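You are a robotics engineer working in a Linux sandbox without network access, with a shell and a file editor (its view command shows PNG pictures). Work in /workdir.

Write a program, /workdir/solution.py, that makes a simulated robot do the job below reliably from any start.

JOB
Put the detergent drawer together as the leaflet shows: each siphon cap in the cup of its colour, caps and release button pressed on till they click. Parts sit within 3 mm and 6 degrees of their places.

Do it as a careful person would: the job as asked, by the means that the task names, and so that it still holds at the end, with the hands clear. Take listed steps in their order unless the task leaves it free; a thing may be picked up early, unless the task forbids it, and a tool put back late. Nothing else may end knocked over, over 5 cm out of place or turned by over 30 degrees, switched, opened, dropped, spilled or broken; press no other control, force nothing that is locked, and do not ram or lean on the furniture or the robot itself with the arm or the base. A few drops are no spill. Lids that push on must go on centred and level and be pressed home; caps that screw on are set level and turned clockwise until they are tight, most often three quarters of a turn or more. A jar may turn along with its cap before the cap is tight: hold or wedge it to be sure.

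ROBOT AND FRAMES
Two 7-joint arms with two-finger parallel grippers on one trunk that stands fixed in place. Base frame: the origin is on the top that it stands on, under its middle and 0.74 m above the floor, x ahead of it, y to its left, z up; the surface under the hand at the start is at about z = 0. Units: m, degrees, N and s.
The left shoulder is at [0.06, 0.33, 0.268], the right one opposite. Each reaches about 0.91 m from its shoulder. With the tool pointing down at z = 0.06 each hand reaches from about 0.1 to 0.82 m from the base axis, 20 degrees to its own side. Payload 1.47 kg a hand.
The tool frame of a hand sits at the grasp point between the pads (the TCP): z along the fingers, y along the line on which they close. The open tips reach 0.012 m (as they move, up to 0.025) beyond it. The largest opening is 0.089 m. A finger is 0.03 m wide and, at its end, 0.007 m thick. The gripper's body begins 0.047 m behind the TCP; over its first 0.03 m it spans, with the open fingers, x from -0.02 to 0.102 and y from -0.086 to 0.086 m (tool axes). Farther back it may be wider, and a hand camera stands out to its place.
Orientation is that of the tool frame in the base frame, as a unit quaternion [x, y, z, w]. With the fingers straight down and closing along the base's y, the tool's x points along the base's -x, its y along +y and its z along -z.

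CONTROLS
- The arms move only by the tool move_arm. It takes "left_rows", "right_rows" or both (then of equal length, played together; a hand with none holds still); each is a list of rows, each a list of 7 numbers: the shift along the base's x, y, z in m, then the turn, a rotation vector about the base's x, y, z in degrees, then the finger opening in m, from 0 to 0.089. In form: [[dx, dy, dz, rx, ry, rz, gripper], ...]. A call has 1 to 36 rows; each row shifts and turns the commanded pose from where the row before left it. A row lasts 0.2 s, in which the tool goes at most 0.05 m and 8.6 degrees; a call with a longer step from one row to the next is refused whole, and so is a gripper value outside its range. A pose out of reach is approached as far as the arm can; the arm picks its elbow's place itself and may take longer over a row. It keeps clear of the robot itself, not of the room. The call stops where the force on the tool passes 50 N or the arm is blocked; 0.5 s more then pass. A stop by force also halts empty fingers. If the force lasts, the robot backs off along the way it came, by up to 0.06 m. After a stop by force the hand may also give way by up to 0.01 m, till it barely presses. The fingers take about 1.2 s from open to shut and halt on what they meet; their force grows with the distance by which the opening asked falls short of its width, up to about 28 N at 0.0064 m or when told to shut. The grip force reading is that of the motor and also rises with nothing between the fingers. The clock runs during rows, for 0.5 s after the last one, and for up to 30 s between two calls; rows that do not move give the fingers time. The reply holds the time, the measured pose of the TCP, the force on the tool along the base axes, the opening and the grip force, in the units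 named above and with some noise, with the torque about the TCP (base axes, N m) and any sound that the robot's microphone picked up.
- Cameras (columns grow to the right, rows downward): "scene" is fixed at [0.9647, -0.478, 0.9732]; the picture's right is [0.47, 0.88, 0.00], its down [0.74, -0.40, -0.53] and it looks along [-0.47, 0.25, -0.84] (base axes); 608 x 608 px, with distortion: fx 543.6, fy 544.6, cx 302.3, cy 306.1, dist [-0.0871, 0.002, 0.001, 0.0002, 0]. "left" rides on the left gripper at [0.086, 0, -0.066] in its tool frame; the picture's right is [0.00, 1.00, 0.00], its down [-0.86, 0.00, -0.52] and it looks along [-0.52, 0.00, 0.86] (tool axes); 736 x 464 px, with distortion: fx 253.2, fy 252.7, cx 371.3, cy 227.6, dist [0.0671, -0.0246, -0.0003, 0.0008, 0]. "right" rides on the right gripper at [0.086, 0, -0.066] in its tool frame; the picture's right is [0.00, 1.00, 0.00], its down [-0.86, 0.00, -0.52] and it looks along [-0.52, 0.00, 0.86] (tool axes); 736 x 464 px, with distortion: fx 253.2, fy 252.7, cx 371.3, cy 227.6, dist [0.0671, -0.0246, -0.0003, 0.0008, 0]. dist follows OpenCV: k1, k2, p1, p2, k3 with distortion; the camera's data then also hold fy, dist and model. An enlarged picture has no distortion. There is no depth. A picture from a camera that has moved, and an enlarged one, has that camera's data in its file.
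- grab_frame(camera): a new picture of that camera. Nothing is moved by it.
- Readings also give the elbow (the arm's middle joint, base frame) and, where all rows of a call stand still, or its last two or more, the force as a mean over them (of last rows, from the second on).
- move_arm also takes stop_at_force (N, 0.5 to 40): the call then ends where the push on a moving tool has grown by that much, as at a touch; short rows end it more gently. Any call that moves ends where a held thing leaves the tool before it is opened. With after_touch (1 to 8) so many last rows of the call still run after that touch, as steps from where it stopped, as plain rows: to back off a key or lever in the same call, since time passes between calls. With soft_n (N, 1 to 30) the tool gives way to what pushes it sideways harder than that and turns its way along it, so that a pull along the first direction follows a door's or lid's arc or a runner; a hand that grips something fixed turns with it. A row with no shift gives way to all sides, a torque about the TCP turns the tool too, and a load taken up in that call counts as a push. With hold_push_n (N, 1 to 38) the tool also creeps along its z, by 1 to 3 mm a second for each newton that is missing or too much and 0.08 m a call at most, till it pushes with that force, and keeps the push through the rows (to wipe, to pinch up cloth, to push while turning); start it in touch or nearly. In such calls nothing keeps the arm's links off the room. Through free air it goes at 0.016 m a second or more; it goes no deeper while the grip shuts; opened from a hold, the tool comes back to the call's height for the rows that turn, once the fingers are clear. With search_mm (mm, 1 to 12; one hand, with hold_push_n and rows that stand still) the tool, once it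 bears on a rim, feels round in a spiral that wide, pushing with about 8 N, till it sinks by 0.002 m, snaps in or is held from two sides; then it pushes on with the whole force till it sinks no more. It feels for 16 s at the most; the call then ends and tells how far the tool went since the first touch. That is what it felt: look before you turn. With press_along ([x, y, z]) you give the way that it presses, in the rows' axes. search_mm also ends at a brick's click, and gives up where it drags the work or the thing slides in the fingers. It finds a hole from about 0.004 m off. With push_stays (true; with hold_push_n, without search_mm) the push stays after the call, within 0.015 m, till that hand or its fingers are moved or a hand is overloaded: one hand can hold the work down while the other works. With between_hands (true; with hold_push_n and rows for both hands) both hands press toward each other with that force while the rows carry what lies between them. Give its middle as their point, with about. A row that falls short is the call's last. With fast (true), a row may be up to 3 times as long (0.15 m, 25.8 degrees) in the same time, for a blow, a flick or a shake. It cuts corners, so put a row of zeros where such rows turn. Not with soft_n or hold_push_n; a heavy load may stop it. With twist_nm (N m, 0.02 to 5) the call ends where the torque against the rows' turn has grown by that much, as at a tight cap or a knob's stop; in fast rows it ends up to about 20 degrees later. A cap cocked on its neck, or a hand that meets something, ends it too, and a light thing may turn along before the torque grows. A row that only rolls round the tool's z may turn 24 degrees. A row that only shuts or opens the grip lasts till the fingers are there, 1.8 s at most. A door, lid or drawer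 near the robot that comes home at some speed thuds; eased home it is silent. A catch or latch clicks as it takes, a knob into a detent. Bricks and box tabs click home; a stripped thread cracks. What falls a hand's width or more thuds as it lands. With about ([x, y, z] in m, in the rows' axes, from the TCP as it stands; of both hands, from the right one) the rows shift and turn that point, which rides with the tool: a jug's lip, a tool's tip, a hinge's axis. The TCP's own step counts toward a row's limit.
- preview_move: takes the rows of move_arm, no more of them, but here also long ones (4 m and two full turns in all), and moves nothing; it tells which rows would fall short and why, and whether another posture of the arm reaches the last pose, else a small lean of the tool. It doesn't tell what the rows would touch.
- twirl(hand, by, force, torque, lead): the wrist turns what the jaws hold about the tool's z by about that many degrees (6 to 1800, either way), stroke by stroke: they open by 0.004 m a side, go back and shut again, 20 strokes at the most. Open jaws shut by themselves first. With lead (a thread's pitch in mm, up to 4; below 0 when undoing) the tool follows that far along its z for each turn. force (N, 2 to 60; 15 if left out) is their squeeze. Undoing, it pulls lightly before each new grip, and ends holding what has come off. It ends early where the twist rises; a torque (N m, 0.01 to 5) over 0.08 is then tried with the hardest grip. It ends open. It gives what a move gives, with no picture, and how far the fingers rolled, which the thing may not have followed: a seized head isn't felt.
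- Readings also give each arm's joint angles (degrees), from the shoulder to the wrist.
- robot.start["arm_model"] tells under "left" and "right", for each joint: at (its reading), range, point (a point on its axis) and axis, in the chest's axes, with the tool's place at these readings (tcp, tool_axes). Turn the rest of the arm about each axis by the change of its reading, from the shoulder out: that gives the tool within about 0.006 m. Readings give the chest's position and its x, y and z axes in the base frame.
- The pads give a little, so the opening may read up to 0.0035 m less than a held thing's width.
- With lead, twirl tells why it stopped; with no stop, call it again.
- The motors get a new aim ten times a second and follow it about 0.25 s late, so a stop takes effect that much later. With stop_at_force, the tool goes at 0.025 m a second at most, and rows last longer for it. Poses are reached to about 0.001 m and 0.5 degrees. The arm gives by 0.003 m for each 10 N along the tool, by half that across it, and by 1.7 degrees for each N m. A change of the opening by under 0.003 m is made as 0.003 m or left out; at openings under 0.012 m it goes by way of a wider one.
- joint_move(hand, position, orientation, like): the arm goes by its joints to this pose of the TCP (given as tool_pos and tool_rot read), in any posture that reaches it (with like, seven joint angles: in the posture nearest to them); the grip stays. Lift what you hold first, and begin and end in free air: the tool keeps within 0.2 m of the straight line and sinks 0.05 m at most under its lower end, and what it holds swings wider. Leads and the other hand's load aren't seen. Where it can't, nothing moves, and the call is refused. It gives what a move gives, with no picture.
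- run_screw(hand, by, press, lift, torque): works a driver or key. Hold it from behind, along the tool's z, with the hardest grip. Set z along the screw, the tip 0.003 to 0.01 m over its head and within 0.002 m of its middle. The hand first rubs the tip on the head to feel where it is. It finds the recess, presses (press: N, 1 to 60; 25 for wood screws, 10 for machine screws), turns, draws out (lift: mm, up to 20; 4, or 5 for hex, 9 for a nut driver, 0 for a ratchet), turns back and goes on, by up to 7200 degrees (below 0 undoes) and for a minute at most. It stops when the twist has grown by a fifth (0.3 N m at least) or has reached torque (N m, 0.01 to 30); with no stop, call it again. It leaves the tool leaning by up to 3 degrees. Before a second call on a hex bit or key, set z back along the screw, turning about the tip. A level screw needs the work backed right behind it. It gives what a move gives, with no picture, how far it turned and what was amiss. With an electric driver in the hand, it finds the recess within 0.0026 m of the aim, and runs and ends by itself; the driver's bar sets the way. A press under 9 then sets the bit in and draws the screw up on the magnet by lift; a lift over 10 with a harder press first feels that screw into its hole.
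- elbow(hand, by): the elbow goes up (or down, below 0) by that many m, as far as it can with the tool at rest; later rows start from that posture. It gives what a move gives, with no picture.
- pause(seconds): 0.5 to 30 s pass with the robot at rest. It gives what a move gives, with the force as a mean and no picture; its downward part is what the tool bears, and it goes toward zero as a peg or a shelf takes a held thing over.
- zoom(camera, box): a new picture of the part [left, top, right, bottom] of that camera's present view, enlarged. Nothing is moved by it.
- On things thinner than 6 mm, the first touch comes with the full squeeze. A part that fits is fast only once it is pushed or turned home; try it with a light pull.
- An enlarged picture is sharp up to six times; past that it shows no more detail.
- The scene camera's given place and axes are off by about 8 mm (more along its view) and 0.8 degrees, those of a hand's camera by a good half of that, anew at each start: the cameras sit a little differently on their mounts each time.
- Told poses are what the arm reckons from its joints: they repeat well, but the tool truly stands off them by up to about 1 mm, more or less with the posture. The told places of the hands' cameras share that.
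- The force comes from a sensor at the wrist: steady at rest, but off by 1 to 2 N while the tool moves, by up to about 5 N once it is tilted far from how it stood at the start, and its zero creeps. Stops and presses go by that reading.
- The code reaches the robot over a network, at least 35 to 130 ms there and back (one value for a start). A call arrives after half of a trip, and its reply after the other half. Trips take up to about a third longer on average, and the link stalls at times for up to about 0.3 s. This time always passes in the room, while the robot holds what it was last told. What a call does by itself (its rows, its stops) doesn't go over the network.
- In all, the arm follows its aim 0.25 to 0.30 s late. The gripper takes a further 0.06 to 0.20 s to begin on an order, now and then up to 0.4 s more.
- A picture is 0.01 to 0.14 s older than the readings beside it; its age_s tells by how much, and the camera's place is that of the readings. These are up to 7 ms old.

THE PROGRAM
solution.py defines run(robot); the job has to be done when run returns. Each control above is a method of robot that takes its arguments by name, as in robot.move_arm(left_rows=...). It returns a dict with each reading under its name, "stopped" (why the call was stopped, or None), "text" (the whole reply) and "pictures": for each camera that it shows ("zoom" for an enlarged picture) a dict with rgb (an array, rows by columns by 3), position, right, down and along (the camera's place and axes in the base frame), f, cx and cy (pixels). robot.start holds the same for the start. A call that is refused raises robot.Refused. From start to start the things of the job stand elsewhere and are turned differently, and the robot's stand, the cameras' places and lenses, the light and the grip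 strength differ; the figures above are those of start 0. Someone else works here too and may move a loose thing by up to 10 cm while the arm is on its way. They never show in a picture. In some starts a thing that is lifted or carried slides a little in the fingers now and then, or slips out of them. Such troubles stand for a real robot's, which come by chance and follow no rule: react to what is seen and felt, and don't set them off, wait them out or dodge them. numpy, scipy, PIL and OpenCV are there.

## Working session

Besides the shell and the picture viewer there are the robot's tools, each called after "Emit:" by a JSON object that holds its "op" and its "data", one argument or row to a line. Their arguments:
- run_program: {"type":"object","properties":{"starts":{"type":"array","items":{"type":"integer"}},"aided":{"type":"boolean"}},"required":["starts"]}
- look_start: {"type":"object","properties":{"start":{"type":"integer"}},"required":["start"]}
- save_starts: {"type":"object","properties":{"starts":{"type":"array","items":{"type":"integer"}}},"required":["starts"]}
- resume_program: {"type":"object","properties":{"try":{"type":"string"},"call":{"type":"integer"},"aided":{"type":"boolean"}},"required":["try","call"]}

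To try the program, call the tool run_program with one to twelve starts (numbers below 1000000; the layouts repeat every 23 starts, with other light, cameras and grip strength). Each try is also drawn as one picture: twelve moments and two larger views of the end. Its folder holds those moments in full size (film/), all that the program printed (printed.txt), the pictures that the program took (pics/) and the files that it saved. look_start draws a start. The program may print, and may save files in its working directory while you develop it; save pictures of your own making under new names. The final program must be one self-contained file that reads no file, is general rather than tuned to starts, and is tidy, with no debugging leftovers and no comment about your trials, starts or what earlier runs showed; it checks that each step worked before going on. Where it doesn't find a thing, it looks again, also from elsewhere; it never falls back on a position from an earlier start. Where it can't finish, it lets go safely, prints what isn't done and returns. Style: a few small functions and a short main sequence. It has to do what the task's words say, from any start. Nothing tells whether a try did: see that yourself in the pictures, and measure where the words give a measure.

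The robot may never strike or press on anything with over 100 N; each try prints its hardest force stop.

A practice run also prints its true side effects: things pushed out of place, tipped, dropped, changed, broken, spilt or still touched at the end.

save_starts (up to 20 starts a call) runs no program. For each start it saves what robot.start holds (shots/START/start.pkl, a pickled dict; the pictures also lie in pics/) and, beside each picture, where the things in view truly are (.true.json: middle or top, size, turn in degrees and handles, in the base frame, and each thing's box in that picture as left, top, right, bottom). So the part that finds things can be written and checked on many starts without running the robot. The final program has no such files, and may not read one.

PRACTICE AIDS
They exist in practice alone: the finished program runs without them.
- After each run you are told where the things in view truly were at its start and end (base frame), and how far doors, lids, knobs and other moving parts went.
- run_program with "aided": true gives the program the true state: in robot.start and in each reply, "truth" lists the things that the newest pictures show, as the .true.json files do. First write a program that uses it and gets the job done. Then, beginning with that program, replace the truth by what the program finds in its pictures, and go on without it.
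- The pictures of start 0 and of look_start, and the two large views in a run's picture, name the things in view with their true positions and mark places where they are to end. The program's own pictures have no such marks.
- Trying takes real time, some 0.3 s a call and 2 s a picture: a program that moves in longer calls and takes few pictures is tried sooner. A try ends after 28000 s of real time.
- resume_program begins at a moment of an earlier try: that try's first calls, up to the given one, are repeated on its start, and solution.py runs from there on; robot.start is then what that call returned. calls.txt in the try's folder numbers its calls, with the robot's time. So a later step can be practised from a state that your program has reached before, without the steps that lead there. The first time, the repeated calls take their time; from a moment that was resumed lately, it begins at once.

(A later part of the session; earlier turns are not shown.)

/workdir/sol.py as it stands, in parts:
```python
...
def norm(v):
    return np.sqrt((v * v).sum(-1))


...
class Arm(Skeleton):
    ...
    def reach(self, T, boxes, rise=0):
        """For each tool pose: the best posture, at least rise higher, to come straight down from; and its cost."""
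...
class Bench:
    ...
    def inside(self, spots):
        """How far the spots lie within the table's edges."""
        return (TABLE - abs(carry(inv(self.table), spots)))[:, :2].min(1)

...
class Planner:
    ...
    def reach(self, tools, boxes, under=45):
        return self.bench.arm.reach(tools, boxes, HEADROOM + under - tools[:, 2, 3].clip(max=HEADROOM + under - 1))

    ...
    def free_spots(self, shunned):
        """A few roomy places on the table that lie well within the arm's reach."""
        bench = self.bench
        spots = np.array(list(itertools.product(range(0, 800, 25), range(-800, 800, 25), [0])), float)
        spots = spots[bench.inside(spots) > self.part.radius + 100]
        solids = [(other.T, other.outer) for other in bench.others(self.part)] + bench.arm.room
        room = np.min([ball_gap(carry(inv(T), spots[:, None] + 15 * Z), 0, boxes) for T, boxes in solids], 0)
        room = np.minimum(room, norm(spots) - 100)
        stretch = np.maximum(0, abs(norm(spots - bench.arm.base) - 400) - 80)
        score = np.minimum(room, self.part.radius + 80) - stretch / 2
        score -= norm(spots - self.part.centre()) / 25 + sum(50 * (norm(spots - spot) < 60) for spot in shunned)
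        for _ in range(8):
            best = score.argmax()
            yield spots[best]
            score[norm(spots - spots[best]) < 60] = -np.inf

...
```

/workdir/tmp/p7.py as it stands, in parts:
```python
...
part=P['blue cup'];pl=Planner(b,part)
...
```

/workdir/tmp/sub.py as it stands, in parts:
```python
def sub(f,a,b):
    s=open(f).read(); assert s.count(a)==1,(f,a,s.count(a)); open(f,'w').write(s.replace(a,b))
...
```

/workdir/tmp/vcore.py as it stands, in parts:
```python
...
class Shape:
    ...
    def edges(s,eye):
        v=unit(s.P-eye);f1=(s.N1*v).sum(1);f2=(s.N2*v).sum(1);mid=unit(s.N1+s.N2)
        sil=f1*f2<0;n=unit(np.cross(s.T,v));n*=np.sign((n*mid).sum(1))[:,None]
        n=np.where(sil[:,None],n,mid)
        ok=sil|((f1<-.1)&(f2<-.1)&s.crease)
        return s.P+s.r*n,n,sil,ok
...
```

```bash
cd /workdir && cat src/b_robot.py
```

```text
# ---------------------------------------------------------------- the robot's shape

JOINT_OFFSETS = np.array([[0, 0, 0], [0, 0, 0], [0, 0, 293], [52.5, 0, 0], [-77.5, 0, 342.5], [0, 0, 0], [-76, 0, 97]])
JOINT_LOW = np.array([-172, -113, -172, 0, -172, -92, -172])
JOINT_HIGH = np.array([172, 115, 172, 177, 172, 175, 172])
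SEEDS = [[swing, -10, -swing, 60, 0, 70, 0] for swing in (0, -35, 35, -70, 70)] + \
        [[s * swing, -30, -s * swing, 140, s * (190 - swing), -65, 0] for swing in (45, 75) for s in (-1, 1)]
FLANGE = pose(150 * Z, 180 * Z)
CAMERA = pose([86.3, 0, -65.9], -31.13 * Y) @ pose(turn=90 * Z)
DOWN = pose(turn=180 * Y)
LEANS = np.vstack([pose()[None], *[spins(60) @ pose(turn=lean * X) @ inv(spins(60)) for lean in (20, 40)]])
HEADROOM = 90
# The right arm stretched upward, from its shoulder: link, radius and the points along the link's middle.
LINKS = [(0, 63, [(0, 0, -300)]), (0, 47, [(0, 0, -268), (0, 0, -120)]), (1, 47, [(0, 0, -100), (0, -15, 0)]),
         (2, 45, [(0, 20, 0), (0, 70, 0), (0, 70, 105), (0, 0, 110), (0, 0, 190)]),
         (3, 45, [(0, 0, 190), (52, 15, 293)]),
         (4, 43, [(52, 0, 293), (52, -60, 293), (-15, -45, 370), (-25, 0, 390), (-25, 0, 480)]),
         (5, 38, [(-25, 0, 480), (-25, -65, 570), (-25, -65, 635)]),
         (6, 40, [(-25, -40, 635), (-25, 0, 635), (-101, 0, 635), (-101, 0, 720)]), (6, 38, [(-55, 0, 660)])]
MAST = [(50, [(0, 0, 0), (0, 0, 40)]), (30, [(-85, 0, 80), (60, 0, 85)]), (26, [(0, 0, 90), (-230, 0, 900)])]
HAND = as_boxes([(-20, 30, -52, 52, -155, -47), (-38, 38, -38, 38, -190, -135), (-57, -20, -20, 20, -120, -82),
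                 (30, 92, -15, 15, -112, -66), (92, 109, -15, 15, -100, -82)])


def beads(radius, path):
    """Balls along a path, as rows of (x, y, z, radius)."""
    path = np.array(path, float)
    points = [np.linspace(a, b, int(norm(b - a) // 45) + 1, endpoint=False) for a, b in zip(path, path[1:])]
    return [[*point, radius] for point in np.vstack([*points, path[-1]])]


MAST_BALLS = np.array([ball for radius, path in MAST for ball in beads(radius, path)])


def fingertip(opening):
    """How far the fingers reach beyond the tool's point."""
    return np.sqrt(55 ** 2 - (opening / 2 - 8.5) ** 2) - 29.7


def hand_boxes(least, most):
    """The room that the hand takes up, in the tool's frame, while it opens from least to most."""
    near, far = least / 2, most / 2
    tip = fingertip(np.clip(17, least, most))
    finger = [(16, near + .6, far + 7, tip - 42, tip), (8, near + 1, far + 14, tip - 42, tip - 8),
              (13, near + 1, far + 24, tip - 60, tip - 34), (13, near + 10, far + 38, tip - 75, tip - 48),
              (13, near + 20, far + 50, tip - 85, tip - 58)]
    fingers = as_boxes([(-x, x, s * a, s * b, low, high) for x, a, b, low, high in finger for s in (-1, 1)])
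    return np.vstack([fingers, HAND])


class Skeleton:
    """The kinematics of one arm; all methods take many postures at once."""

    def __init__(self, side):
        mirror = -1 if side == 'left' else 1
        self.base = np.array([60, -330 * mirror, 0])
        self.signs = np.array([mirror, 1, mirror, 1, mirror, 1, mirror])
        rows = np.array([[link, *ball] for link, radius, path in LINKS for ball in beads(radius, path)])
        self.link, self.radii = rows[:, 0].astype(int), rows[:, 4]
        self.middles = (rows[:, 1:4] - np.cumsum([0 * Z, *JOINT_OFFSETS], 0)[self.link]) * [1, mirror, 1]

    def frames(self, q):
        """The frames of the shoulder, the seven links and the tool."""
        q = np.radians(np.atleast_2d(q)) * self.signs
        cos, sin = np.cos(q)[..., None], np.sin(q)[..., None]
        F = np.empty((len(q), 9, 4, 4))
        F[:, 0] = np.eye(4)
        F[:, 0, :3, 3] = self.base + 268 * Z
        for k in range(7):
            A, B = F[:, k], F[:, k + 1]
            i, j = (2, 0) if k % 2 else (0, 1)
            B[:] = A
            B[:, :3, 3] += A[:, :3, :3] @ JOINT_OFFSETS[k]
            B[..., i] = A[..., i] * cos[:, k] + A[..., j] * sin[:, k]
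            B[..., j] = A[..., j] * cos[:, k] - A[..., i] * sin[:, k]
        F[:, 8] = F[:, 7] @ FLANGE
        return F

    def balls(self, F):
        return carry(F[:, self.link], self.middles[:, None])[:, :, 0]

    def solve(self, T, q, rounds):
        """Postures near q for the tool poses T, and whether they get there within the joints' ranges."""
        for _ in range(rounds):
            F = self.frames(q)
            axes = np.stack([F[:, k + 1, :3, 2 - k % 2] for k in range(7)], 1) * self.signs[:, None]
            J = np.concatenate([np.cross(axes, F[:, 8:, :3, 3] - F[:, 1:8, :3, 3]), 300 * axes], 2)
            shift, turn = difference(F[:, 8], T)
            error = np.c_[shift, 300 * np.radians(turn)]
            step = np.degrees(J @ np.linalg.solve(J.swapaxes(1, 2) @ J + 100 * np.eye(6), error[..., None]))[..., 0]
            q = q + step / np.maximum(1, abs(step).max(1, keepdims=True) / 30)
            q[:, :6] = np.clip(q[:, :6], JOINT_LOW[:6], JOINT_HIGH[:6])
        return q, norm(error) < 3

    def postures(self, T, now):
        """Several postures, with the elbow swung and the wrist turned over, for each tool pose."""
        out = T[:, :3, 3] - self.base
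        bearing = np.degrees(np.arctan2(out[:, 1], out[:, 0])) * self.signs[0]
        q = np.array([now, *SEEDS]) + np.zeros((len(T), 1, 1))
        q[:, 1:, 0] += bearing[:, None]
        q, T = q.reshape(-1, 7), np.repeat(T, q.shape[1], 0)
        R = self.frames(q)[:, 8, :3, :3].swapaxes(1, 2) @ T[:, :3, :3]
        q[:, 6] += np.degrees(np.arctan2(R[:, 1, 0] - R[:, 0, 1], R[:, 0, 0] + R[:, 1, 1])) * self.signs[6]
        q, reached = self.solve(T, q, 14)
        q[:, 6] = (q[:, 6] + 180) % 360 - 180
        return q, reached


class Arm(Skeleton):
    """One arm of the robot. T is its tool's pose; load is the part in its fingers, and grip that part's pose there."""

    def __init__(self, robot, side):
        super().__init__(side)
        self.robot, self.side = robot, side
        self.bias, self.mount, self.cast = np.zeros(3), np.eye(4), np.zeros(2)
        self.opening, self.load, self.grip, self.held = 89, None, None, 0
        self.other, self.room, self.barred = None, [], []
        lens = robot.start['pictures'][side]
        self.lens = lens['f'], np.array([lens['cx'], lens['cy']]), np.array(lens['rgb'].shape[1::-1])
        self.read(robot.start)
        ahead = carry(inv(self.T @ CAMERA), 1000 * np.array(lens['position']))[0] @ CAMERA[2, :3]
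        self.camera = CAMERA @ pose(max(0, ahead) / CAMERA[2, 2] * Z)

    def read(self, reply):
        self.told = 1000 * np.array(reply[f'{self.side}_tool_pos'])
        self.T = pose(self.told + self.bias, np.degrees(Rotation.from_quat(reply[f'{self.side}_tool_rot']).as_rotvec()))
        self.q = np.array(reply[f'{self.side}_joint angles'])
        self.width = 1000 * reply[f'{self.side}_gripper_width']
        text = reply.get('text', '')
        self.stopped = reply.get('stopped') or ('out of reach' if 'out of reach' in text else None)
        self.clicked = 'click' in text or 'snap' in text
        if self.load:
            self.load.T = self.T @ self.grip
            if self.width < self.held / 2:
                self.load.known, self.load.astray, self.load = False, True, None
                raise Setback('it has slipped out of the fingers')

    def rows(self, shift, turn, count):
        row = np.r_[shift / count / 1000, turn / count, self.opening / 1000]
        return {f'{self.side}_rows': [row.tolist()] * count}

    def move(self, target, speed=150, **options):
        """Moves the tool straight to a pose, at a speed in mm a second. Tells whether it went without a stop."""
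        shift, turn = difference(self.T, target)
        count = int(max(norm(shift) / speed * 5, norm(turn) / 7)) + 1
        calls = (count + 35) // 36
        for _ in range(calls):
            self.read(self.robot.move_arm(**self.rows(shift / calls, turn / calls, -(-count // calls)), **options))
            if self.stopped:
                break
        return not self.stopped

    def can_dip(self, target):
        """Whether the robot itself agrees to a straight move to a pose and back."""
        shift, turn = difference(self.T, target)
        (key, there), = self.rows(shift, turn, 10).items()
        return 'fall short' not in self.robot.preview_move(**{key: there + self.rows(-shift, -turn, 10)[key]})['text']

    def wiggle(self, size, push):
        """Bears down lightly while the tool circles sideways and rocks about the vertical."""
        phase = np.arange(13) * np.pi / 3
        swell = size * np.minimum(1, 3 * np.sin(phase / 4))
        path = swell[:, None] * np.c_[np.cos(phase), np.sin(phase), np.zeros((13, 3)), .5 * np.sin(1.5 * phase)]
        rows = np.array([[*step[:3] / 1000, *step[3:], self.opening / 1000] for step in np.diff(path, axis=0)])
        self.read(self.robot.move_arm(**{f'{self.side}_rows': rows.tolist()}, hold_push_n=push, press_along=[0, 0, -1]))

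    def open_to(self, opening):
        self.opening = min(89, opening)
        self.move(self.T)

    def boxes(self):
        """The room that the hand and its load take up."""
        hand = hand_boxes(self.width, self.width)
        return np.vstack([hand, bounds(carry(self.grip, corners(self.load.outer)))]) if self.load else hand

    def solids(self, margin):
        """The arm as convex solids, to be left out of pictures."""
        ball = 1.2 * unit(np.vstack([CORNERS, np.eye(3), -np.eye(3)]))
        hand = hand_boxes(self.width, self.width) + [0 * Z, [margin] * 3]
        return [middle + (radius + 6) * ball for *middle, radius in [*self.own_balls(), *MAST_BALLS]] + \
               [carry(self.T, corners(box[None])) for box in hand]

    def own_balls(self):
        return np.c_[self.balls(self.frames(self.q))[0], self.radii]

    def fixed_balls(self):
        """The mast, and the other arm with a berth round its moving links."""
        hand = np.c_[carry(self.other.T, np.array([[0, 0, -30], [40, 0, -100]])), [120, 105]]
        return np.vstack([MAST_BALLS, self.other.own_balls() + np.outer(self.link > 1, [0, 0, 0, 28]), hand])

    def gaps(self, q, boxes):
        """How much more than their safe distances the arm and the hand keep: from the robot, then from the room."""
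        F, fixed = self.frames(q), self.fixed_balls()
        tool, balls, radii, link = F[:, 8], self.balls(F), self.radii, self.link
        moving = balls[:, link > 1], radii[link > 1]

        def between(these, their_radii, those, those_radii):
            squares = (these ** 2).sum(-1)[..., None] + (those ** 2).sum(-1)[..., None, :]
            squares -= 2 * these @ those.swapaxes(-1, -2)
            return (np.sqrt(abs(squares)) - their_radii[:, None] - those_radii).min((1, 2))

        near_hand = np.concatenate([balls[:, link < 4], np.broadcast_to(fixed[:, :3], (len(F), len(fixed), 3))], 1)
        gaps = [between(*moving, fixed[:, :3], fixed[:, 3]) - 22,
                between(balls[:, link > 4], radii[link > 4], balls[:, link < 3], radii[link < 3]) - 8,
                ball_gap(carry(inv(tool), near_hand), np.r_[radii[link < 4], fixed[:, 3]], boxes) - 16,
                (moving[0][..., 2] - moving[1]).min(1) - 70]
        for T, solid in self.room:
            gaps += [ball_gap(carry(inv(T), moving[0]), moving[1], solid) - 20,
                     box_gap(boxes, inv(T) @ tool, solid) - 6]
        return np.array(gaps)

    def clearance(self, q, boxes):
        return self.gaps(q, boxes).min(0)

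    def reach(self, T, boxes, rise=0):
        """For each tool pose: the best posture, at least rise higher, to come straight down from; and its cost."""
        rise = np.maximum(rise, HEADROOM - lowest(T, boxes))
        tops, reached = self.postures(raised(T, rise), self.q)
        each = len(tops) // len(T)
        way = abs(tops - self.q)
        cost = way.max(1) / 250 + (way[:, 4] / 130) ** 2 + (tops[:, 2] / 120) ** 2 + 6 * (tops[:, 5] < 0)
        cost = np.where(reached, cost + self.barred_cost(tops), np.inf)
        q = tops.copy()
        for share in (1, .66, .33, 0) if rise.any() else (1,):
            live = np.flatnonzero(np.isfinite(cost))
            if len(live):
                q[live], reached = self.solve(raised(T, rise * share)[live // each], q[live], 1 if share == 1 else 3)
                slack = np.minimum(q[live] - JOINT_LOW, JOINT_HIGH - q[live]).min(1)
                slack = np.minimum(slack, abs(q[live, 5]) - 10)
                gap = self.clearance(q[live], boxes)
                strain = .4 * np.exp(-abs(slack) / 6) + .5 * np.exp(-abs(gap) / 15)
                strain += (abs(q - tops)[live].max(1) / 70) ** 2
                cost[live] += np.where(reached & (slack > 2) & (gap > 0), strain, np.inf)
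        best = cost.reshape(-1, each).argmin(1) + each * np.arange(len(T))
        return tops[best], cost[best]

    def shortfall(self, starts, ends, steps):
        """By how much each straight way through the joints comes too near to something, or too low or high."""
        boxes = self.boxes()
        shares = np.linspace(0, 1, steps + 1)[1:, None, None]
        q = (starts + shares * (ends - starts)).reshape(-1, 7)
        height = lowest(self.frames(q)[:, 8], boxes)
        first, last = self.gaps(np.vstack([self.q, ends[-1]]), boxes).T
        least = np.minimum(first, last.clip(0, 18 * (np.arange(len(last)) > 3))) - 2
        gaps = [*self.gaps(q, boxes) - least[:, None], height - HEADROOM + 15, 600 - height]
        return -np.min(gaps, 0).reshape(steps, -1).min(0, initial=0)

    def route(self, goal):
        """Postures that lead to the goal round all obstacles, or none."""
        def legs(rows):
            vias = np.clip(rows.reshape(-1, 2, 7), JOINT_LOW + 5, JOINT_HIGH - 5)
            ways = np.concatenate([np.tile(self.q, (len(vias), 1, 1)), vias, np.tile(goal, (len(vias), 1, 1))], 1)
            return ways[:, :-1].reshape(-1, 7), ways[:, 1:].reshape(-1, 7)

        def score(rows, stage):
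            starts, ends = legs(rows)
            return -(norm(ends - starts) + 10 * self.shortfall(starts, ends, 4 + 2 * stage)).reshape(-1, 3).sum(1)

        if not self.shortfall(self.q, goal[None], 40)[0]:
            return [goal]
        for spread in (10, 20, 30, 45):
            first = np.linspace(self.q, goal, 4)[1:3].ravel()
            first = first + chance.normal(size=(200, 14)) * spread * chance.uniform(.2, 1.5, (200, 1))
            starts, ends = legs(anneal(score, first, [np.eye(14) * spread * k for k in (.7, .5, .35, .25, .15)], 80))
            if self.shortfall(starts, ends, 30).max() < 3:
                skips = self.shortfall(starts[:2], ends[1:], 40)
                return list(np.delete(ends, skips.argmin(), 0) if skips.min() == 0 else ends)
        return []

    def stride(self, goal):
        """Goes some way through the joints toward a posture. Tells whether it is there, and whether the robot balked.

        The joints that twist the arm take short strides, as the robot may choose another posture after a long one.
        """
        longest, balked = 1 / np.ceil(abs(goal - self.q)[[2, 4, 5]].max() / 50 + .01), False
        for share in longest / 2 ** np.arange(4):
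            way = np.linspace(self.q, self.q + share * (goal - self.q), 9)
            tools = self.frames(way)[:, 8]
            places = tools[:, :3, 3]
            bulge = norm(places - np.linspace(places[0], places[-1], 9)).max()
            if bulge < 130 and places[:, 2].min() > places[[0, -1], 2].min() - 30:
                try:
                    self.read(self.robot.joint_move(
                        hand=self.side, position=((places[-1] - self.bias) / 1000).tolist(), like=way[-1].tolist(),
                        orientation=Rotation.from_matrix(tools[-1, :3, :3]).as_quat().tolist()))
                    break
                except self.robot.Refused:
                    balked |= share == 1
        else:
            self.move(tools[-1])
        if self.stopped == 'out of reach':
            return False, True
        if self.stopped:
            raise Setback(self.stopped)
        strayed = abs(self.q - way[-1]).max() > 25
        return share == 1 and not (strayed and self.clearance(self.q, self.boxes())[0] < 0), balked or strayed

    def follow(self, goal):
        """Goes straight through the joints to a posture, or backs off where the robot balks. True if it got there."""
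        start, balks = self.q, 0
        for _ in range(12):
            there, balked = (True, False) if abs(goal - self.q).max() < 1.5 else self.stride(goal)
            balks += balked
            if there or balks > 2 or self.shortfall(self.q, goal[None], 20)[0] > 7:
                break
        if balks > 2 and not there and not self.shortfall(self.q, start[None], 20)[0]:
            self.stride(start)
        return there

    def bar(self, posture):
        """Shuns a posture from now on."""
        self.barred.append(self.balls(self.frames(posture)))

    def barred_cost(self, q):
        return sum(6 * (norm(self.balls(self.frames(q)) - balls).max(1) < 80) for balls in self.barred)

    def rise(self):
        """Lifts the hand and its load over all loose things: straight up, or else slanting away from the arm's foot."""
        for slant in (0, 15, 30, 50):
            height = HEADROOM - lowest(self.T, self.boxes())
            away = slant * unit((self.T[:3, 3] - self.base) * [1, 1, 0])
            if height < 4 or self.move(pose(away) @ raised(self.T, height), 70):
                return
            if self.stopped != 'out of reach':
                break
        raise Setback(self.stopped)

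    def spread_fingers(self):
        """Opens the empty fingers out of the camera's way, if they have the room."""
        if not self.load and self.width < 80 and self.clearance(self.q, hand_boxes(89, 89))[0] > -3:
            self.open_to(89)

    def withdraw(self):
        self.rise()
        self.spread_fingers()

    def travel(self, goal):
        """Goes to a posture. One to which there is no way is shunned from then on."""
        self.rise()
        for _ in range(2):
            way = self.route(goal)
            if way and all(self.follow(posture) for posture in way):
                return time.sleep(.3)
        self.bar(goal)
        raise NoWay('no way there')

    def travel_to_best(self, postures, cost):
        """Goes to the cheapest of the postures to which there is a way."""
        for _ in range(3 if np.isfinite(cost.min()) else 0):
            with contextlib.suppress(NoWay):
                return self.travel(postures[cost.argmin()])
            cost = cost + self.barred_cost(postures)
        raise NoWay('no way there')
```

```bash
cd /workdir && cat src/d_scene.py; cat tmp/mock.py; cat tmp/mast.py; ls runs/053_start350 runs/053_start350/* | head -60
```

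```text
# ---------------------------------------------------------------- knowing where things are

class Bench:
    """The table with its things, the arm that works there, and the ways of looking at them."""

    def __init__(self, robot):
        self.robot = robot
        self.arm, self.idle = Arm(robot, 'left'), Arm(robot, 'right')
        self.arm.other, self.idle.other = self.idle, self.arm
        self.drawer, self.block = make_drawer(), make_block()
        self.parts = make_parts(self.drawer)
        self.things = [self.drawer, self.block, *self.parts]
        self.leaflet, self.table, self.overview = None, None, []
        self.scene_box = [0, 0, *robot.start['pictures']['scene']['rgb'].shape[1::-1]]
        self.spread = np.array([8, 8, 5, 1, 1, 6])

    def others(self, thing):
        return [other for other in self.things if other.known and other is not thing]

    def leaflet_solids(self):
        if self.leaflet is None:
            return []
        wedge = [(x, y, z) for x in (-218, 218) for y, z in ((-6, 0), (150, 275), (215, 0))]
        return [carry(self.leaflet, np.array(wedge))]

    def view(self, points=None, arm=None, with_leaflet=False):
        """A hand camera's picture, enlarged to just hold the points."""
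        arm = arm or self.arm
        focal, centre, size = arm.lens
        middle, half, within = size / 2, size / 2, np.inf
        if points is not None:
            local = carry(inv(arm.T @ arm.camera @ arm.mount), points)
            pixels = np.clip(1.02 * focal * local[:, :2] / np.maximum(local[:, 2:], 5) + centre, 0, size)
            within = local[:, 2].max()
            half = size / 2 * np.clip(((np.ptp(pixels, axis=0) + 12) / size).max(), 1 / 6, 1)
            middle = np.clip((pixels.min(0) + pixels.max(0)) / 2, half, size - half)
        box = np.clip([middle - half, middle + half], 0, size).ravel().tolist()
        view = View(self.robot.zoom(camera=arm.side, box=box)['pictures']['zoom'], arm.mount, arm.cast)
        arm.T = view.told @ inv(arm.camera)
        arm.bias = arm.T[:3, 3] - arm.told
        if arm.load:
            arm.load.T = arm.T @ arm.grip
        leaflet = [] if with_leaflet else self.leaflet_solids()
        view.leave_out(arm.solids(.7)[:-3] + arm.other.solids(6) + leaflet, within)
        return view

    def view_of(self, *things, margin=6):
        points = [carry(thing.T, corners(thing.outer + [0 * Z, [margin] * 3])) for thing in things]
        return self.view(np.vstack(points), with_leaflet=True)

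    def scene_view(self):
        view = View(self.robot.zoom(camera='scene', box=self.scene_box)['pictures']['zoom'], np.eye(4), 0)
        view.leave_out(self.arm.solids(12) + self.idle.solids(12) + self.leaflet_solids())
        view.cast = colour_cast([view])
        return view

    def in_sight(self, tools, postures, spot):
        """Whether the camera, at each tool pose, has a free line to the spot."""
        arm, eyes = self.arm, (tools @ CAMERA)[:, :3, 3]
        line = spot + np.linspace(.1, .8, 8)[:, None] * (eyes - spot)[:, None]
        fixed, own = arm.fixed_balls(), arm.balls(arm.frames(postures))[:, arm.link < 4]
        gaps = [(norm(line[:, :, None] - fixed[:, :3]) - fixed[:, 3]).min((1, 2)),
                (norm(line[:, :, None] - own[:, None]) - arm.radii[arm.link < 4]).min((1, 2)),
                *[ball_gap(carry(inv(T), line), 0, solid) for T, solid in arm.room]]
        return np.min(gaps, 0) > 20

    def has_view(self, spot):
        arm = self.arm
        x, y, depth = carry(inv(arm.T @ CAMERA), spot)[0]
        ray = (arm.T @ CAMERA)[:3, 3] - spot
        return (abs(x) < .9 * depth and -.65 * depth < y < .1 * depth and norm(ray) < 520 and ray[2] > .7 * norm(ray)
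                and self.in_sight(arm.T[None], arm.q, spot)[0])

    def face(self, spot, distance, heading=None):
        """Points the hand at a spot from above; with a heading, so that the camera stands about on that side."""
        for further in (0, 70, 160):
            tools = (pose(spot) @ LEANS[:, None] @ spins(45) @ DOWN @ pose(-(distance + further) * Z)).reshape(-1, 4, 4)
            postures, cost = self.arm.reach(tools, self.arm.boxes())
            cost += 4 * (1 + tools[:, 2, 2]) + np.where(self.in_sight(tools, postures, spot), 0, 5)
            if heading is not None:
                cost -= 3 * tools[:, :3, 0] @ pose(turn=heading * Z)[:3, 0]
            if np.isfinite(cost.min()):
                break
        self.arm.travel_to_best(postures, cost)
        self.arm.spread_fingers()

    def heading(self):
        return heading_of(self.arm.T)

    def survey(self):
        """Looks all round with both hands raised, and finds the leaflet and the side on which the work lies."""
        arms = self.arm, self.idle
        turns = [115 * np.sign(arm.q[6]) * arm.signs[6] * Z for arm in arms]
        views = {arm: [] for arm in arms}
        for step in range(3):
            rows = {}
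            for arm, turn in zip(arms, turns):
                rows.update(arm.rows(0 * Z, turn, 5) if step else arm.rows((450 - arm.T[2, 3]) * Z, 0 * Z, 5))
            reply = self.robot.move_arm(**rows)
            for arm in arms:
                arm.read(reply)
            for arm in arms:
                views[arm].append(self.view(arm=arm))
        for arm in arms:
            arm.cast = colour_cast(views[arm])
            for view in views[arm]:
                view.cast = arm.cast
        self.overview = [self.scene_view(), *views[self.arm], *views[self.idle]]
        self.leaflet = find_leaflet(self.overview)
        for view in self.overview:
            view.leave_out(self.leaflet_solids())
        self.table = find_table(self.overview, self.leaflet)
        self.fence()
        spots = [(*spot, vote) for colour in HUES for spot, vote in likely_spots(self.overview, colour)
                 if self.inside(spot) > 0]
        if sum(y * vote for _, y, _, vote in spots) < 0:
            self.arm, self.idle = self.idle, self.arm
        self.park(np.array(spots))
        return views[self.arm]

    def inside(self, spots):
        """How far the spots lie within the table's edges."""
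        return (TABLE - abs(carry(inv(self.table), spots)))[:, :2].min(1)

    def fence(self):
        """Tells the arms where the leaflet, the wall behind the table and the neighbouring benches are."""
        end, back, _ = TABLE + [250, -30, 0]
        walls = as_boxes([(-3000, 3000, back, 3000, 0, 3000), (-3000, -end, -3000, 3000, 0, 3000),
                          (end, 3000, -3000, 3000, 0, 3000)])
        self.arm.room = self.idle.room = [
            (self.leaflet @ LEAFLET_LEAN, LEAFLET), (self.leaflet, LEAFLET_FOOT), (self.table, walls)]

    def measure_leaflet(self):
        """Corrects the leaflet's place from close by."""
        board = Thing('leaflet', 'white', [(-210, 210, 0, 2, 0, 305, 0)])
        self.face(carry(self.leaflet, -40 * Y)[0], 300)
        view, spread = self.view(with_leaflet=True), ON_TABLE * [2, 2, 1, 1, 1, .5]
        found = fit([view], board, self.leaflet @ LEAFLET_LEAN, spread, self.others(None))
        if found.quality > .6:
            self.leaflet = found.T @ inv(LEAFLET_LEAN)
            self.fence()

    def park(self, spots):
        """Draws the idle arm in over its own foot, turned away from the spots of the work."""
        idle = self.idle
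        places = pose(idle.base) @ spins(30)[:, None] @ pose([[250, 0, 380], [350, 0, 380]])
        tools = (places[:, :, None] @ spins(90) @ DOWN).reshape(-1, 4, 4)
        postures, cost = idle.reach(tools, idle.boxes())
        cost += 2 * np.exp(-abs(idle.clearance(postures, idle.boxes())) / 40) + 2 * (postures[:, 5] < 0)
        balls = np.concatenate([idle.balls(idle.frames(postures))[:, idle.link > 2], tools[:, None, :3, 3]], 1)
        spots = np.vstack([spots, [*self.arm.base / 2, spots[:, 3].mean()]])
        distances = norm(balls[:, :, None, :2] - spots[:, :2]).min(1)
        cost += np.exp((400 - distances) / 100) @ spots[:, 3] / spots[:, 3].mean()
        idle.travel_to_best(postures, cost)

    def change_arms(self):
        """Parks the working arm and goes on with the other one."""
        self.arm, self.idle = self.idle, self.arm
        self.park(np.array([[*thing.centre(), 1] for thing in self.things if thing.T is not None]))

    def calibrate(self):
        """Finds how the camera truly sits on the hand, from the drawer as it shows from four sides."""
        self.find([self.drawer])
        drawer, arm, start = self.drawer, self.arm, self.heading()
        marks, sightings = corners(drawer.outer), []
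        for heading in start + np.arange(1, 5) * 90:
            self.face(drawer.centre(), 170, heading)
            view = self.view_of(drawer, margin=18)
            found = best_fit(view, drawer, [(drawer.T, np.array([8, 8, 6, 2, 2, 3]), 0)] * 3, [])
            if found.quality < .7:
                drawer.known = False
                raise Setback('the drawer is not where it was')
            sightings.append((view.told, carry(inv(view.T) @ found.T, marks)))

        def errors(x):
            placed = carry(pose(x[6:9], x[9] * Z), marks)
            misses = [(carry(told @ pose(x[:3], x[3:6]), seen) - placed).ravel() for told, seen in sightings]
            return np.concatenate([*misses, x[:3] / 10, x[3:6], x[8:9] * 3])

        x = least_squares(errors, [0] * 6 + [*drawer.T[:2, 3], 0, heading_of(drawer.T)]).x
        drawer.known = abs(errors(x)[:-7]).max() < 3
        if not drawer.known:
            raise Setback('the views of the drawer disagree')
        arm.mount, self.spread = pose(x[:3], x[3:6]), ON_TABLE
        drawer.seen_at(pose(x[6:9], x[9] * Z))

    def identify(self, things, spot, views):
        """Adds a view of a spot to the views, and tries which of the things lies there and how.

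        Returns that thing, if any, and whether its pose is beyond doubt.
        """
        reach = max(thing.radius for thing in things) + 15
        views.append(self.view(spot + CORNERS * [reach, reach, 15] * .8))
        fits = [(found, thing) for thing in things if not thing.astray
                for found in recognise(views, thing, spot, self.spread, self.others(thing))]
        fits += [(fit(views, thing, thing.T, spread, self.others(thing)), thing) for thing in things
                 if thing.known or thing.riders for spread in (2 * UNMOVED, self.spread)]
        best, thing = max(fits, key=lambda entry: entry[0].evidence, default=(None, None))
        if best is None or not convincing(best):
            return None, False
        thing.seen_at(best.T)
        rivals = [found.evidence for found, other in fits
                  if other is not thing or thing.apart(found.T, best.T) > thing.radius / 3]
        return thing, best.evidence > max(rivals, default=0) + 10

    def explained(self, spot, colour):
        """Whether a patch of colour belongs to a known thing or lies off the table."""
        things = [thing for thing in self.others(None)
                  if thing.colour == colour and (self.drawer.known or thing not in self.drawer.riders)]
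        return self.inside(spot)[0] < 20 or spot[0] < -120 or any(
            ball_gap(carry(inv(thing.T), spot), 0, thing.outer) < 20 for thing in things)

    def unexplained(self, colour):
        return [spot for spot, _ in likely_spots(self.overview, colour) if not self.explained(spot, colour)]

    def find(self, things):
        """Finds those of the things that are not known: where they were, by the overview, then by looking round."""
        for lap in range(3):
            for colour in dict.fromkeys(thing.colour for thing in things):
                last = [thing.spot() for thing in things if thing.colour == colour and thing.T is not None]
                spots = self.unexplained(colour)
                for spot in (last + spots)[:5 + 2 * lap]:
                    missing = [thing for thing in things if thing.colour == colour and not thing.known]
                    if missing and not self.explained(spot, colour):
                        try:
                            if lap or not self.has_view(spot):
                                self.face(spot, 260 - 30 * lap, chance.uniform(0, 360) if lap else None)
                            self.identify(missing, spot, [])
                        except Setback:
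                            continue
            if all(thing.known for thing in things):
                return
            self.look_round(next(thing for thing in things if not thing.known), lap)
        missing = [thing for thing in things if not thing.known]
        for thing in missing:
            thing.astray = thing.T is not None and thing is not self.drawer
        raise Setback('not found: ' + ', '.join(thing.name for thing in missing))

    def rummage(self, part, spot):
        """Looks from three sides for a part that is astray near a spot. Tells whether it was found."""
        views, reach = [], part.radius + 75
        for heading in self.heading() + np.array([0, 120, 240]):
            self.face(spot, 80 + reach / 2, heading)
            views.append(self.view(spot + CORNERS * [reach, reach, 15] * .8))
        if norm(self.drawer.centre() - spot) < 150:
            self.track(self.drawer, [UNMOVED, ON_TABLE * .6], views[-1])
        found = unearth(views, part, spot, self.others(part))
        if found.quality > SEEN - .07 and found.evidence > EVIDENT:
            part.seen_at(found.T)
        return part.known

    def find_stray(self, part):
        """Finds a part that is astray: where it was last, where its colour shows, or in another thing."""
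        spots = [part.spot()]
        for lap in range(3):
            for spot in spots:
                with contextlib.suppress(Setback):
                    if self.rummage(part, spot):
                        return
            self.look_round(part, lap)
            spots = self.unexplained(part.colour)[:2]
            holders = [*carry(self.drawer.T, np.array([[-50, 0, 18], [50, 0, 18]])),
                       *[other.centre() for other in self.others(part)[1:] if other not in self.drawer.riders]]
            spots += sorted(holders, key=lambda spot: norm(spot - part.centre()))[:2 + 2 * lap]
        raise Setback(f'not found: {part.name}')

    def look_round(self, thing, lap):
        """Takes a new overview, from over the thing's last place at first, and from farther off in later laps."""
        middle = np.append(self.arm.base[:2] / 2 + [280, 0], 0) if thing.T is None else thing.centre() * [1, 1, 0]
        self.overview = []
        for turn in (0, 180):
            heading = self.heading() + turn + 60 * lap
            self.face(middle + (lap > 1) * 150 * pose(turn=heading * Z)[:3, 0], 330, heading)
            self.overview.append(self.view())
        self.overview.append(self.scene_view())

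    def look(self, thing):
        """Makes sure of a thing's pose from close by, and from other sides if in doubt. True if the hand stayed."""
        views = []
        for turn in (0, 90, 90):
            if turn:
                self.face(thing.centre(), 110, self.heading() + turn)
            seen, sure = self.identify([thing], thing.centre(), views)
            if not seen:
                thing.known = False
                raise Setback(f'the {thing.name} is not where it was')
            if sure:
                break
        return len(views) == 1

    def track(self, thing, spreads, view=None):
        """Corrects a known thing's pose by a picture. Tells whether it was seen there."""
        tries = [(thing.T, spread, 1) for spread in spreads]
        found = best_fit(view or self.view_of(thing), thing, tries, self.others(thing))
        if convincing(found):
            thing.seen_at(found.T)
        return convincing(found)

    def track_drawer(self):
        before = self.drawer.T
        if not self.track(self.drawer, [UNMOVED, ON_TABLE * .6]) or self.drawer.apart(before, self.drawer.T) > 8:
            self.drawer.known = False
            raise Setback('the drawer is not where it was')

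    def track_load(self, view=None):
        """Measures how the part sits in the fingers, where it may have slid or swung. Tells whether it was seen."""
        arm, part = self.arm, self.arm.load
        others, axes = self.others(part), arm.T[:3, :3]
        tries = [(part.T, GRIPPED, 0), (raised(part.T, -4), SLID, 1), (part.T, SHIFTED, 4), (part.T, SWUNG, 4)]
        found = best_fit(view or self.view_of(part), part, tries, others, axes)
        seen = convincing(found)
        if not seen:
            pad = arm.T @ pose((fingertip(arm.width) - 5) * Z)
            swung = pad @ pose(turn=np.arange(-90, 91, 30)[:, None] * Y) @ inv(pad) @ part.T
            view = self.view(carry(swung, corners(part.outer)).reshape(-1, 3), with_leaflet=True)
            found = best_fit(view, part, [(T, SHIFTED, 0) for T in swung], others, axes)
            seen = found.quality > SEEN + .1 and found.evidence > EVIDENT
        if seen:
            part.seen_at(found.T)
        arm.grip = inv(arm.T) @ part.T
        return seen

    def take_stock(self):
        """Gets to know the leaflet, the camera and the places of all things."""
        views = self.survey()
        persist(self.calibrate, 4)
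        for view in views:
            view.T = view.told @ self.arm.mount
        persist(self.measure_leaflet)
        divider, flap = self.parts[:2]
        flap.sunk = self.block.outer[0, :, 2].sum()
        persist(lambda: self.find(self.parts))
        self.block.seen_at(flap.T @ pose([0, 22 * np.sign(carry(inv(flap.T), divider.centre())[0, 1]), -8]))
        self.overview, flap.sunk = [], -np.inf
from common import *
sol.time=type('t',(),{'sleep':staticmethod(lambda s:None)})
class Mock:
    class Refused(Exception): pass
    def __init__(s,i):
        s.start=pickle.load(open(f'shots/{i}/start.pkl','rb'));s.sk={h:Skeleton(h) for h in('left','right')}
        s.q={h:np.array(s.start[h+'_joint angles']) for h in s.sk};s.w={h:89 for h in s.sk};s.clock=0;s.hold=0;s.jm=0
    def reply(s):
        r={'stopped':None,'text':''}
        for h in s.sk:
            T=s.sk[h].frames(s.q[h])[0,8]
            r[h+'_tool_pos']=T[:3,3]/1000;r[h+'_tool_rot']=Rotation.from_matrix(T[:3,:3]).as_quat();r[h+'_joint angles']=s.q[h];r[h+'_gripper_width']=s.w[h]/1000
        return r
    def move_arm(s,**k):
        for h in s.sk:
            if h+'_rows' not in k: continue
            T=s.sk[h].frames(s.q[h])[0,8]
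            assert 1<=len(k[h+'_rows'])<=36
            for r in k[h+'_rows']:
                r=np.array(r);assert norm(r[:3])<=.05 and (norm(r[3:6])<=8.6 or norm(r[:5])==0 and abs(r[5])<24),r
                T=moved(T,1000*r[:3],r[3:6],T[:3,3]);q,ok=s.sk[h].solve(T[None],s.q[h][None],6);s.q[h]=q[0]
                if not ok[0]: print('   !! row short',h,T[:3,3],q[0])
                s.w[h]=max(r[6]*1000,s.hold)
            n=len(k[h+'_rows'])
        s.clock+=.2*n+.6
        return s.reply()
    def preview_move(s,**k): return {'text':''}
    def joint_move(s,hand,position,orientation,like):
        s.clock+=1+abs(np.array(like)-s.q[hand]).max()/52;s.q[hand]=np.array(like);s.jm+=1;return s.reply()
def lean(T): return round(float(np.degrees(np.arccos(np.clip(-T[2,2],-1,1)))))
class MB(Bench):
    def view(s,*a,**k): s.robot.clock+=.3;return None
    def look(s,t): return True
    def track(s,*a): return True
TABLES=pickle.load(open('tmp/tables.pkl','rb'))
def setup(i,rng=None):
    R=Mock(i);b=MB(R);P={t.name:t for t in b.things};tr=truth(i,P)
    for n,t in P.items():
        if n in tr: t.seen_at(tr[n])
    b.leaflet=tr['leaflet'];b.table=TABLES.get(i%23) or (pose(b.leaflet[:3,3],np.round(difference(np.eye(4),b.leaflet)[1]/45)*45),as_boxes([(-720,720,-530,310,0,0)]));b.fence()
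    divider, flap = b.parts[:2]
    b.block.seen_at(flap.T @ pose([0, 22 * np.sign(carry(inv(flap.T), divider.centre())[0, 1]), -8]))
    for a in (b.arm,b.idle): a.move(raised(a.T,450-a.T[2,3]))
    spots=np.array([[*t.centre(),1] for t in b.parts if t.colour!='white'])
    if spots[:,1].sum()<0: b.arm,b.idle=b.idle,b.arm
    b.park(spots)
    return R,b,P
def why(arm,T,boxes,rise):
    print('tool',T[:3,3],'x',T[:3,0],'z',T[:3,2],'r',norm(T[:2,3]-arm.base[:2]).round())
    q,ok=arm.postures(raised(T,rise)[None],arm.q)
    for k in range(len(q)):
        qq=q[k:k+1];out=f' {int(ok[k])} {qq[0].round()}'
        for sh in(1,.5,0):
            qq,o=arm.solve(raised(T,rise*sh)[None],qq,4);gp=arm.gaps(qq,boxes);out+=f' | {int(o[0])} sl{np.minimum(qq-JOINT_LOW,JOINT_HIGH-qq).min():.0f} {gp[:,0].clip(max=99).astype(int)}'
        print(out)
from show import *
d,F=load('053_start350')
files=sorted(glob.glob(d+'/pics/*_zoom.png'),key=lambda f:int(f.split('/')[-1].split('_')[0]))
import json
v0=get_view(d,F,94); mount=inv(v0.told)@v0.T
def vw(n):
    j=json.load(open(files[n-1][:-4]+'.json')); j['rgb']=cv2.imread(files[n-1])[...,::-1]
    v=View(j,mount if n!=93 else np.eye(4),0); v.raw=j['rgb']; return v
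def circle(r,z,c=(0,0)): a=np.linspace(0,2*np.pi,90); return np.c_[c[0]+r*np.cos(a),c[1]+r*np.sin(a),0*a+z]
def rect(x0,x1,y0,y1,z):
    P=np.array([[x0,y0,z],[x1,y0,z],[x1,y1,z],[x0,y1,z],[x0,y0,z]],float); return np.vstack([np.linspace(a,b,30) for a,b in zip(P,P[1:])])
exec(sys.argv[1])
ims=[]
for n in (94,95,96,92):
    v=vw(n); im=np.ascontiguousarray(np.uint8(255*(v.raw/255.)**.6))
    for k,S in enumerate(shapes):
        for p,z in zip(v.project(S),carry(inv(v.T),S)[:,2]):
            if z>20 and abs(p).max()<3000: cv2.circle(im,tuple(np.int32(p*8)),7,[(255,0,255),(255,255,0),(0,255,255),(0,255,0)][k%4],-1,cv2.LINE_AA,3)
    ims.append(im); print(n,v.T[:3,3])
cv2.imwrite('tmp/v.png',np.vstack([np.hstack(ims[:2]),np.hstack(ims[2:])])[...,::-1])
runs/053_start350/calls.txt
runs/053_start350/film.png
runs/053_start350/fits.pkl
runs/053_start350/log.txt
runs/053_start350/printed.txt
runs/053_start350/solution.py
runs/053_start350/state_167.pkl
runs/053_start350/state_191.pkl
runs/053_start350/state_39.pkl
runs/053_start350/state_63.pkl
runs/053_start350/state_92.pkl

runs/053_start350:
calls.txt
film
film.png
fits.pkl
log.txt
pics
printed.txt
solution.py
state_167.pkl
state_191.pkl
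state_39.pkl
state_63.pkl
state_92.pkl

runs/053_start350/film:
00_0s.png
01_29s.png
02_53s.png
03_77s.png
04_105s.png
05_124s.png
06_170s.png
07_244s.png
08_304s.png
09_375s.png
10_449s.png
11_578s.png

runs/053_start350/pics:
000_left.json
000_left.png
000_right.json
000_right.png
000_scene.json
000_scene.png
002_zoom.json
002_zoom.png
003_zoom.json
003_zoom.png
005_zoom.json
005_zoom.png
006_zoom.json
006_zoom.png
009_zoom.json
009_zoom.png
010_zoom.json
010_zoom.png
```

```bash
cd /workdir && cp -r src src_bak_053 && W=170 tmp/lg 053_start350 | grep -n -i -E "blue cap|set_down|slip" | head -30; cat tmp/sub.py; cat build.sh; ls tmp/*.py | tr '\n' ' '
```

```text
49:[30 49 189] IDENTIFY ['blue cup', 'blue cap'] [340.8 -625.7 18.]
51:[31 49 193] rec blue cap q0.64 e40 c[368.9 -653.7 8.1] yaw-139.4 z[0.78, 0.63, 0.0] ERR[217.9 -423.7 0.1] yaw11.0 tilt90
54:[32 53 207] IDENTIFY ['blue cap'] [153.5 -234.4 18.]
55:[33 53 211] rec blue cap q0.92 e141 c[151.2 -233. 8.6] yaw11.4 z[-0.98, -0.2, 0.0] ERR[0.2 -3. 0.6] yaw11.0 tilt90
176:[102 160 540] PRINT blue cup: it has slipped out of the fingers
331:[191 343 1006] FIT_PART blue cap
335:[192 350 1022] LOOK blue cap
336:[192 350 1022] IDENTIFY ['blue cap'] [151.2 -233. 8.6]
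337:[193 350 1025] rec blue cap q0.94 e149 c[151.4 -232.3 7.9] yaw13.4 z[-0.98, -0.2, 0.0] ERR[0.4 -2.3 -0.1] yaw11.0 tilt90
338:[193 350 1025] fit blue cap q0.95 e150 c[151.4 -232.3 7.9] yaw14.3 z[-0.98, -0.2, 0.0] d[0.3 0.7 -0.8] r[-0. 0.2 -0.1] ERR[0.4 -2.3 -0.1] yaw11.0 tilt90
339:[193 350 1025] fit blue cap q0.94 e147 c[151.5 -232.3 8.1] yaw14.2 z[-0.98, -0.2, 0.0] d[0.4 0.7 -0.6] r[-0. 0.1 -0.1] ERR[0.5 -2.3 0.1] yaw11.0 tilt90
341:[196 354 1031] fit blue cap q0.95 e130 c[152.1 -232.8 8.] yaw91.5 z[-0.98, -0.2, 0.0] d[0.7 -0.5 0.1] r[0. -0.2 0.] ERR[1.1 -2.8 -0.] yaw11.0 tilt90
345:[200 360 1047] fit blue cap q0.91 e94 c[151.4 -231.9 116.9] yaw112.3 z[-0.98, -0.22, -0.0] d[-0.4 0.6 -0.5] r[-0.1 0.2 1.1] ERR[0.4 -1.9 -0.1] yaw103.0 tilt90
346:[200 360 1047] fit blue cap q0.91 e95 c[151.4 -231.9 116.8] yaw114.4 z[-0.98, -0.22, -0.0] d[-0.5 0.6 3.5] r[-0.1 0.2 1.2] ERR[0.4 -1.9 -0.2] yaw103.0 tilt90
347:[200 360 1047] fit blue cap q0.91 e93 c[151.3 -231.9 116.8] yaw104.7 z[-0.98, -0.22, -0.0] d[-0.5 0.6 -0.6] r[-0.5 0.2 1.2] ERR[0.3 -1.9 -0.2] yaw103.0 tilt90
348:[200 360 1047] fit blue cap q0.91 e94 c[151.3 -231.9 116.8] yaw102.8 z[-0.98, -0.22, -0.0] d[-0.5 0.6 -0.6] r[-2.2 -0.2 1.2] ERR[0.3 -1.9 -0.2] yaw103.0 tilt90
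350:[200 360 1047] SET_DOWN
352:[202 365 1068] fit blue cap q0.95 e102 c[225.1 24.8 117.4] yaw19.9 z[-0.86, 0.5, 0.01] d[-0.3 -0.3 0.6] r[-0.1 0.4 -0.4] ERR[1.1 -2.2 -0.6] yaw57.0 tilt90
354:[204 371 1080] fit blue cap q0.94 e101 c[224.9 24.4 20.7] yaw86.5 z[-0.86, 0.5, -0.01] d[-0.1 -0.5 -0.1] r[-0.1 0. 0.] ERR[0.9 -2.6 -0.3] yaw61.0 tilt90
366:[213 394 1139] LOOK blue cap
367:[213 394 1139] IDENTIFY ['blue cap'] [225. 25. 8.]
368:[214 394 1142] rec blue cap q0.98 e130 c[224.1 25.5 8.7] yaw-33.0 z[-0.87, 0.5, 0.0] ERR[0.1 -2.5 0.7] yaw60.0 tilt90
369:[214 394 1142] fit blue cap q0.98 e130 c[224.1 25.5 8.9] yaw59.1 z[-0.87, 0.5, 0.0] d[-0.9 0.5 0.9] r[0. 0. 0.1] ERR[0.1 -2.5 0.9] yaw60.0 tilt90
370:[214 394 1142] fit blue cap q0.98 e130 c[224.1 25.5 8.7] yaw58.9 z[-0.87, 0.5, 0.0] d[-0.9 0.5 0.7] r[0. 0. 0.1] ERR[0.1 -2.5 0.7] yaw60.0 tilt90
372:[217 398 1150] fit blue cap q0.99 e133 c[224.6 25.8 8.5] yaw-124.9 z[-0.87, 0.5, 0.0] d[0.5 0.3 -0.4] r[0. 0.1 -0.] ERR[0.6 -2.2 0.5] yaw60.0 tilt90
376:[221 404 1165] fit blue cap q0.97 e83 c[225.5 26.3 118.8] yaw-179.8 z[-0.87, 0.49, 0.02] d[0.9 0. -0.9] r[0.7 1.1 0.8] ERR[0.5 -2.7 -0.2] yaw59.0 tilt90
378:[221 404 1165] SET_DOWN
381:[223 416 1212] PRINT blue cap: it has slipped out of the fingers
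385:[225 420 1220] RUMMAGE blue cap [214. -13.9 18.]
392:[231 430 1266] UNEARTH [88, 89, 90] cpu16 blue cap q0.92 e25 c[62.2 17.9 9.9] yaw-120.1 z[0.87, -0.5, 0.01] ERR[1.2 -3.1 1.9] yaw-121.0 tilt90
def sub(f,a,b):
    s=open(f).read(); assert s.count(a)==1,(f,a,s.count(a)); open(f,'w').write(s.replace(a,b))
def between(f,a,b,new):
    s=open(f).read(); i=s.index(a); j=s.index(b,i+1) if b else len(s); open(f,'w').write(s[:i]+new+s[j:])
A,B,C,D,E,F,TL=['/workdir/src/'+n+'.py' for n in('a_base','b_robot','c_vision','d_scene','e_plan','f_job','tail')]
#!/bin/sh
cd /workdir; cat src/[a-z]_*.py > sol.py; cat sol.py src/tail.py > solution.py
tmp/armfit.py tmp/bias.py tmp/bias2.py tmp/cm.py tmp/col.py tmp/common.py tmp/dg341.py tmp/dig.py tmp/dig2.py tmp/dims.py tmp/dims2.py tmp/dims3.py tmp/e.py tmp/e1.py tmp/e2.py tmp/ed1.py tmp/ed2.py tmp/ends.py tmp/g.py tmp/g1.py tmp/g2.py tmp/g3.py tmp/grid.py tmp/kin.py tmp/kin0.py tmp/layouts.py tmp/lf.py tmp/lf2.py tmp/mast.py tmp/mc.py tmp/mc2.py tmp/mock.py tmp/mont.py tmp/n1.py tmp/p1.py tmp/p2.py tmp/p3.py tmp/p4.py tmp/p5.py tmp/p6.py tmp/p7.py tmp/q1.py tmp/r1.py tmp/r2.py tmp/r3.py tmp/r4.py tmp/r5.py tmp/r6.py tmp/r7.py tmp/resume_old.py tmp/resume_push.py tmp/show.py tmp/slide.py tmp/slide2.py tmp/slide3.py tmp/slips.py tmp/stat.py tmp/sub.py tmp/sunk.py tmp/survey_script.py tmp/sv.py tmp/sv2.py tmp/sv3.py tmp/t.py tmp/t1.py tmp/t2.py tmp/t3.py tmp/t4.py tmp/tb.py tmp/tb2.py tmp/tb3.py tmp/u1.py tmp/u2.py tmp/u3.py tmp/u4.py tmp/unused.py tmp/vcore.py tmp/w1.py tmp/w2.py tmp/wash.py tmp/wash2.py 
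```

```bash
cd /workdir && cat > tmp/e.py <<'EOF'
from sub import *
sub(E,'''        """A few roomy places on the table that lie well within the arm's reach."""
        bench = self.bench
''','''        """A few roomy places well within the arm's reach; for a part that can roll, far from the mast and the edges."""
        bench, berth = self.bench, 180 if len(self.part.twins) > 2 else 100
''')
sub(E,'''        room = np.minimum(room, norm(spots) - 100)
''','''        room = np.min([room, norm(spots) - berth, bench.inside(spots) + 100 - berth], 0)
''')
EOF
python3 tmp/e.py; ./build.sh; awk 'length>120' sol.py; head -50 tmp/p7.py; cat tmp/common.py | head -30
```

```text
from mock import *
R,b,P=setup(14);arm=b.arm
for p in b.parts[:2]: p.T=p.home()
part=P['blue cup'];pl=Planner(b,part)
number,tool=approach(b,pl);w=pl.grasps.width[number]
arm.open_to(w+PLAY);arm.move(tool);R.hold=w;arm.open_to(0);arm.load,arm.grip=part,inv(pl.grasps.tool[number]);arm.rise()
print(pl.best_seating(), b.drawer.T[:3,3],b.leaflet[:3,3])
T=part.home()@inv(arm.grip)
why(arm,T,arm.boxes(),86)
why(arm,raised(T,9),hand_boxes(3,11),135-T[2,3]-9)
import sys,pickle,glob,time,os; sys.path[:0]=['/workdir','/workdir/tmp']
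import sol
from sol import *; from layouts import things; from mont import mont
np.set_printoptions(precision=2,suppress=True,linewidth=200)
NAMES={'detergent drawer':'drawer','drawer divider':'divider','liquid flap':'flap','softener cup':'blue cup','bleach cup':'green cup','cup cover':'cover','drawer front':'front','blue siphon cap':'blue cap','green siphon cap':'green cap','release button':'button','leaflet':'leaflet','slotted block':'block'}
def allparts():
    d=make_drawer(); return {p.name:p for p in make_parts(d)+[d,make_block()]}
def true_pose(n,t,P):
    c=np.array(t['centre'])*1000;R=pose(turn=t['yaw']*Z)
    if n=='leaflet': return pose(c*[1,1,0])@R@pose(-98*Y)
    if n=='flap': R=R@pose(turn=90*Z)
    if t['tilt']>45: R=R@pose(turn=180*Z)@pose(turn=90*Y)
    return pose(c)@R@pose(-P[n].middle)
def truth(i,P):
    out={}
    for k in (i%23,i%23+23,i%23+46):
        try: T=things(k)
        except FileNotFoundError: continue
        for n,t in T.items(): out[NAMES[n]]=true_pose(NAMES[n],t,P)
    if i%23==6: out['button']=true_pose('button',dict(centre=[.082,.614,.009],yaw=150,tilt=90),P)
    return out
def overlay(v,thing,T,im=None,col=(255,0,255),others=()):
    im=np.ascontiguousarray(v.rgb.astype('u1')) if im is None else im
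    e=Edges(v,thing,T,others)
    for p in e.pixels: cv2.circle(im,tuple(np.int32(p*8)),6,col,-1,cv2.LINE_AA,3)
    return im
def robot_screens(read,cam=None):
    out=[];ball=unit(np.vstack([CORNERS,np.eye(3),-np.eye(3)]))*1.2
    B=[b for r,p in MAST for b in beads(r,p)]
    for h in('left','right'):
```

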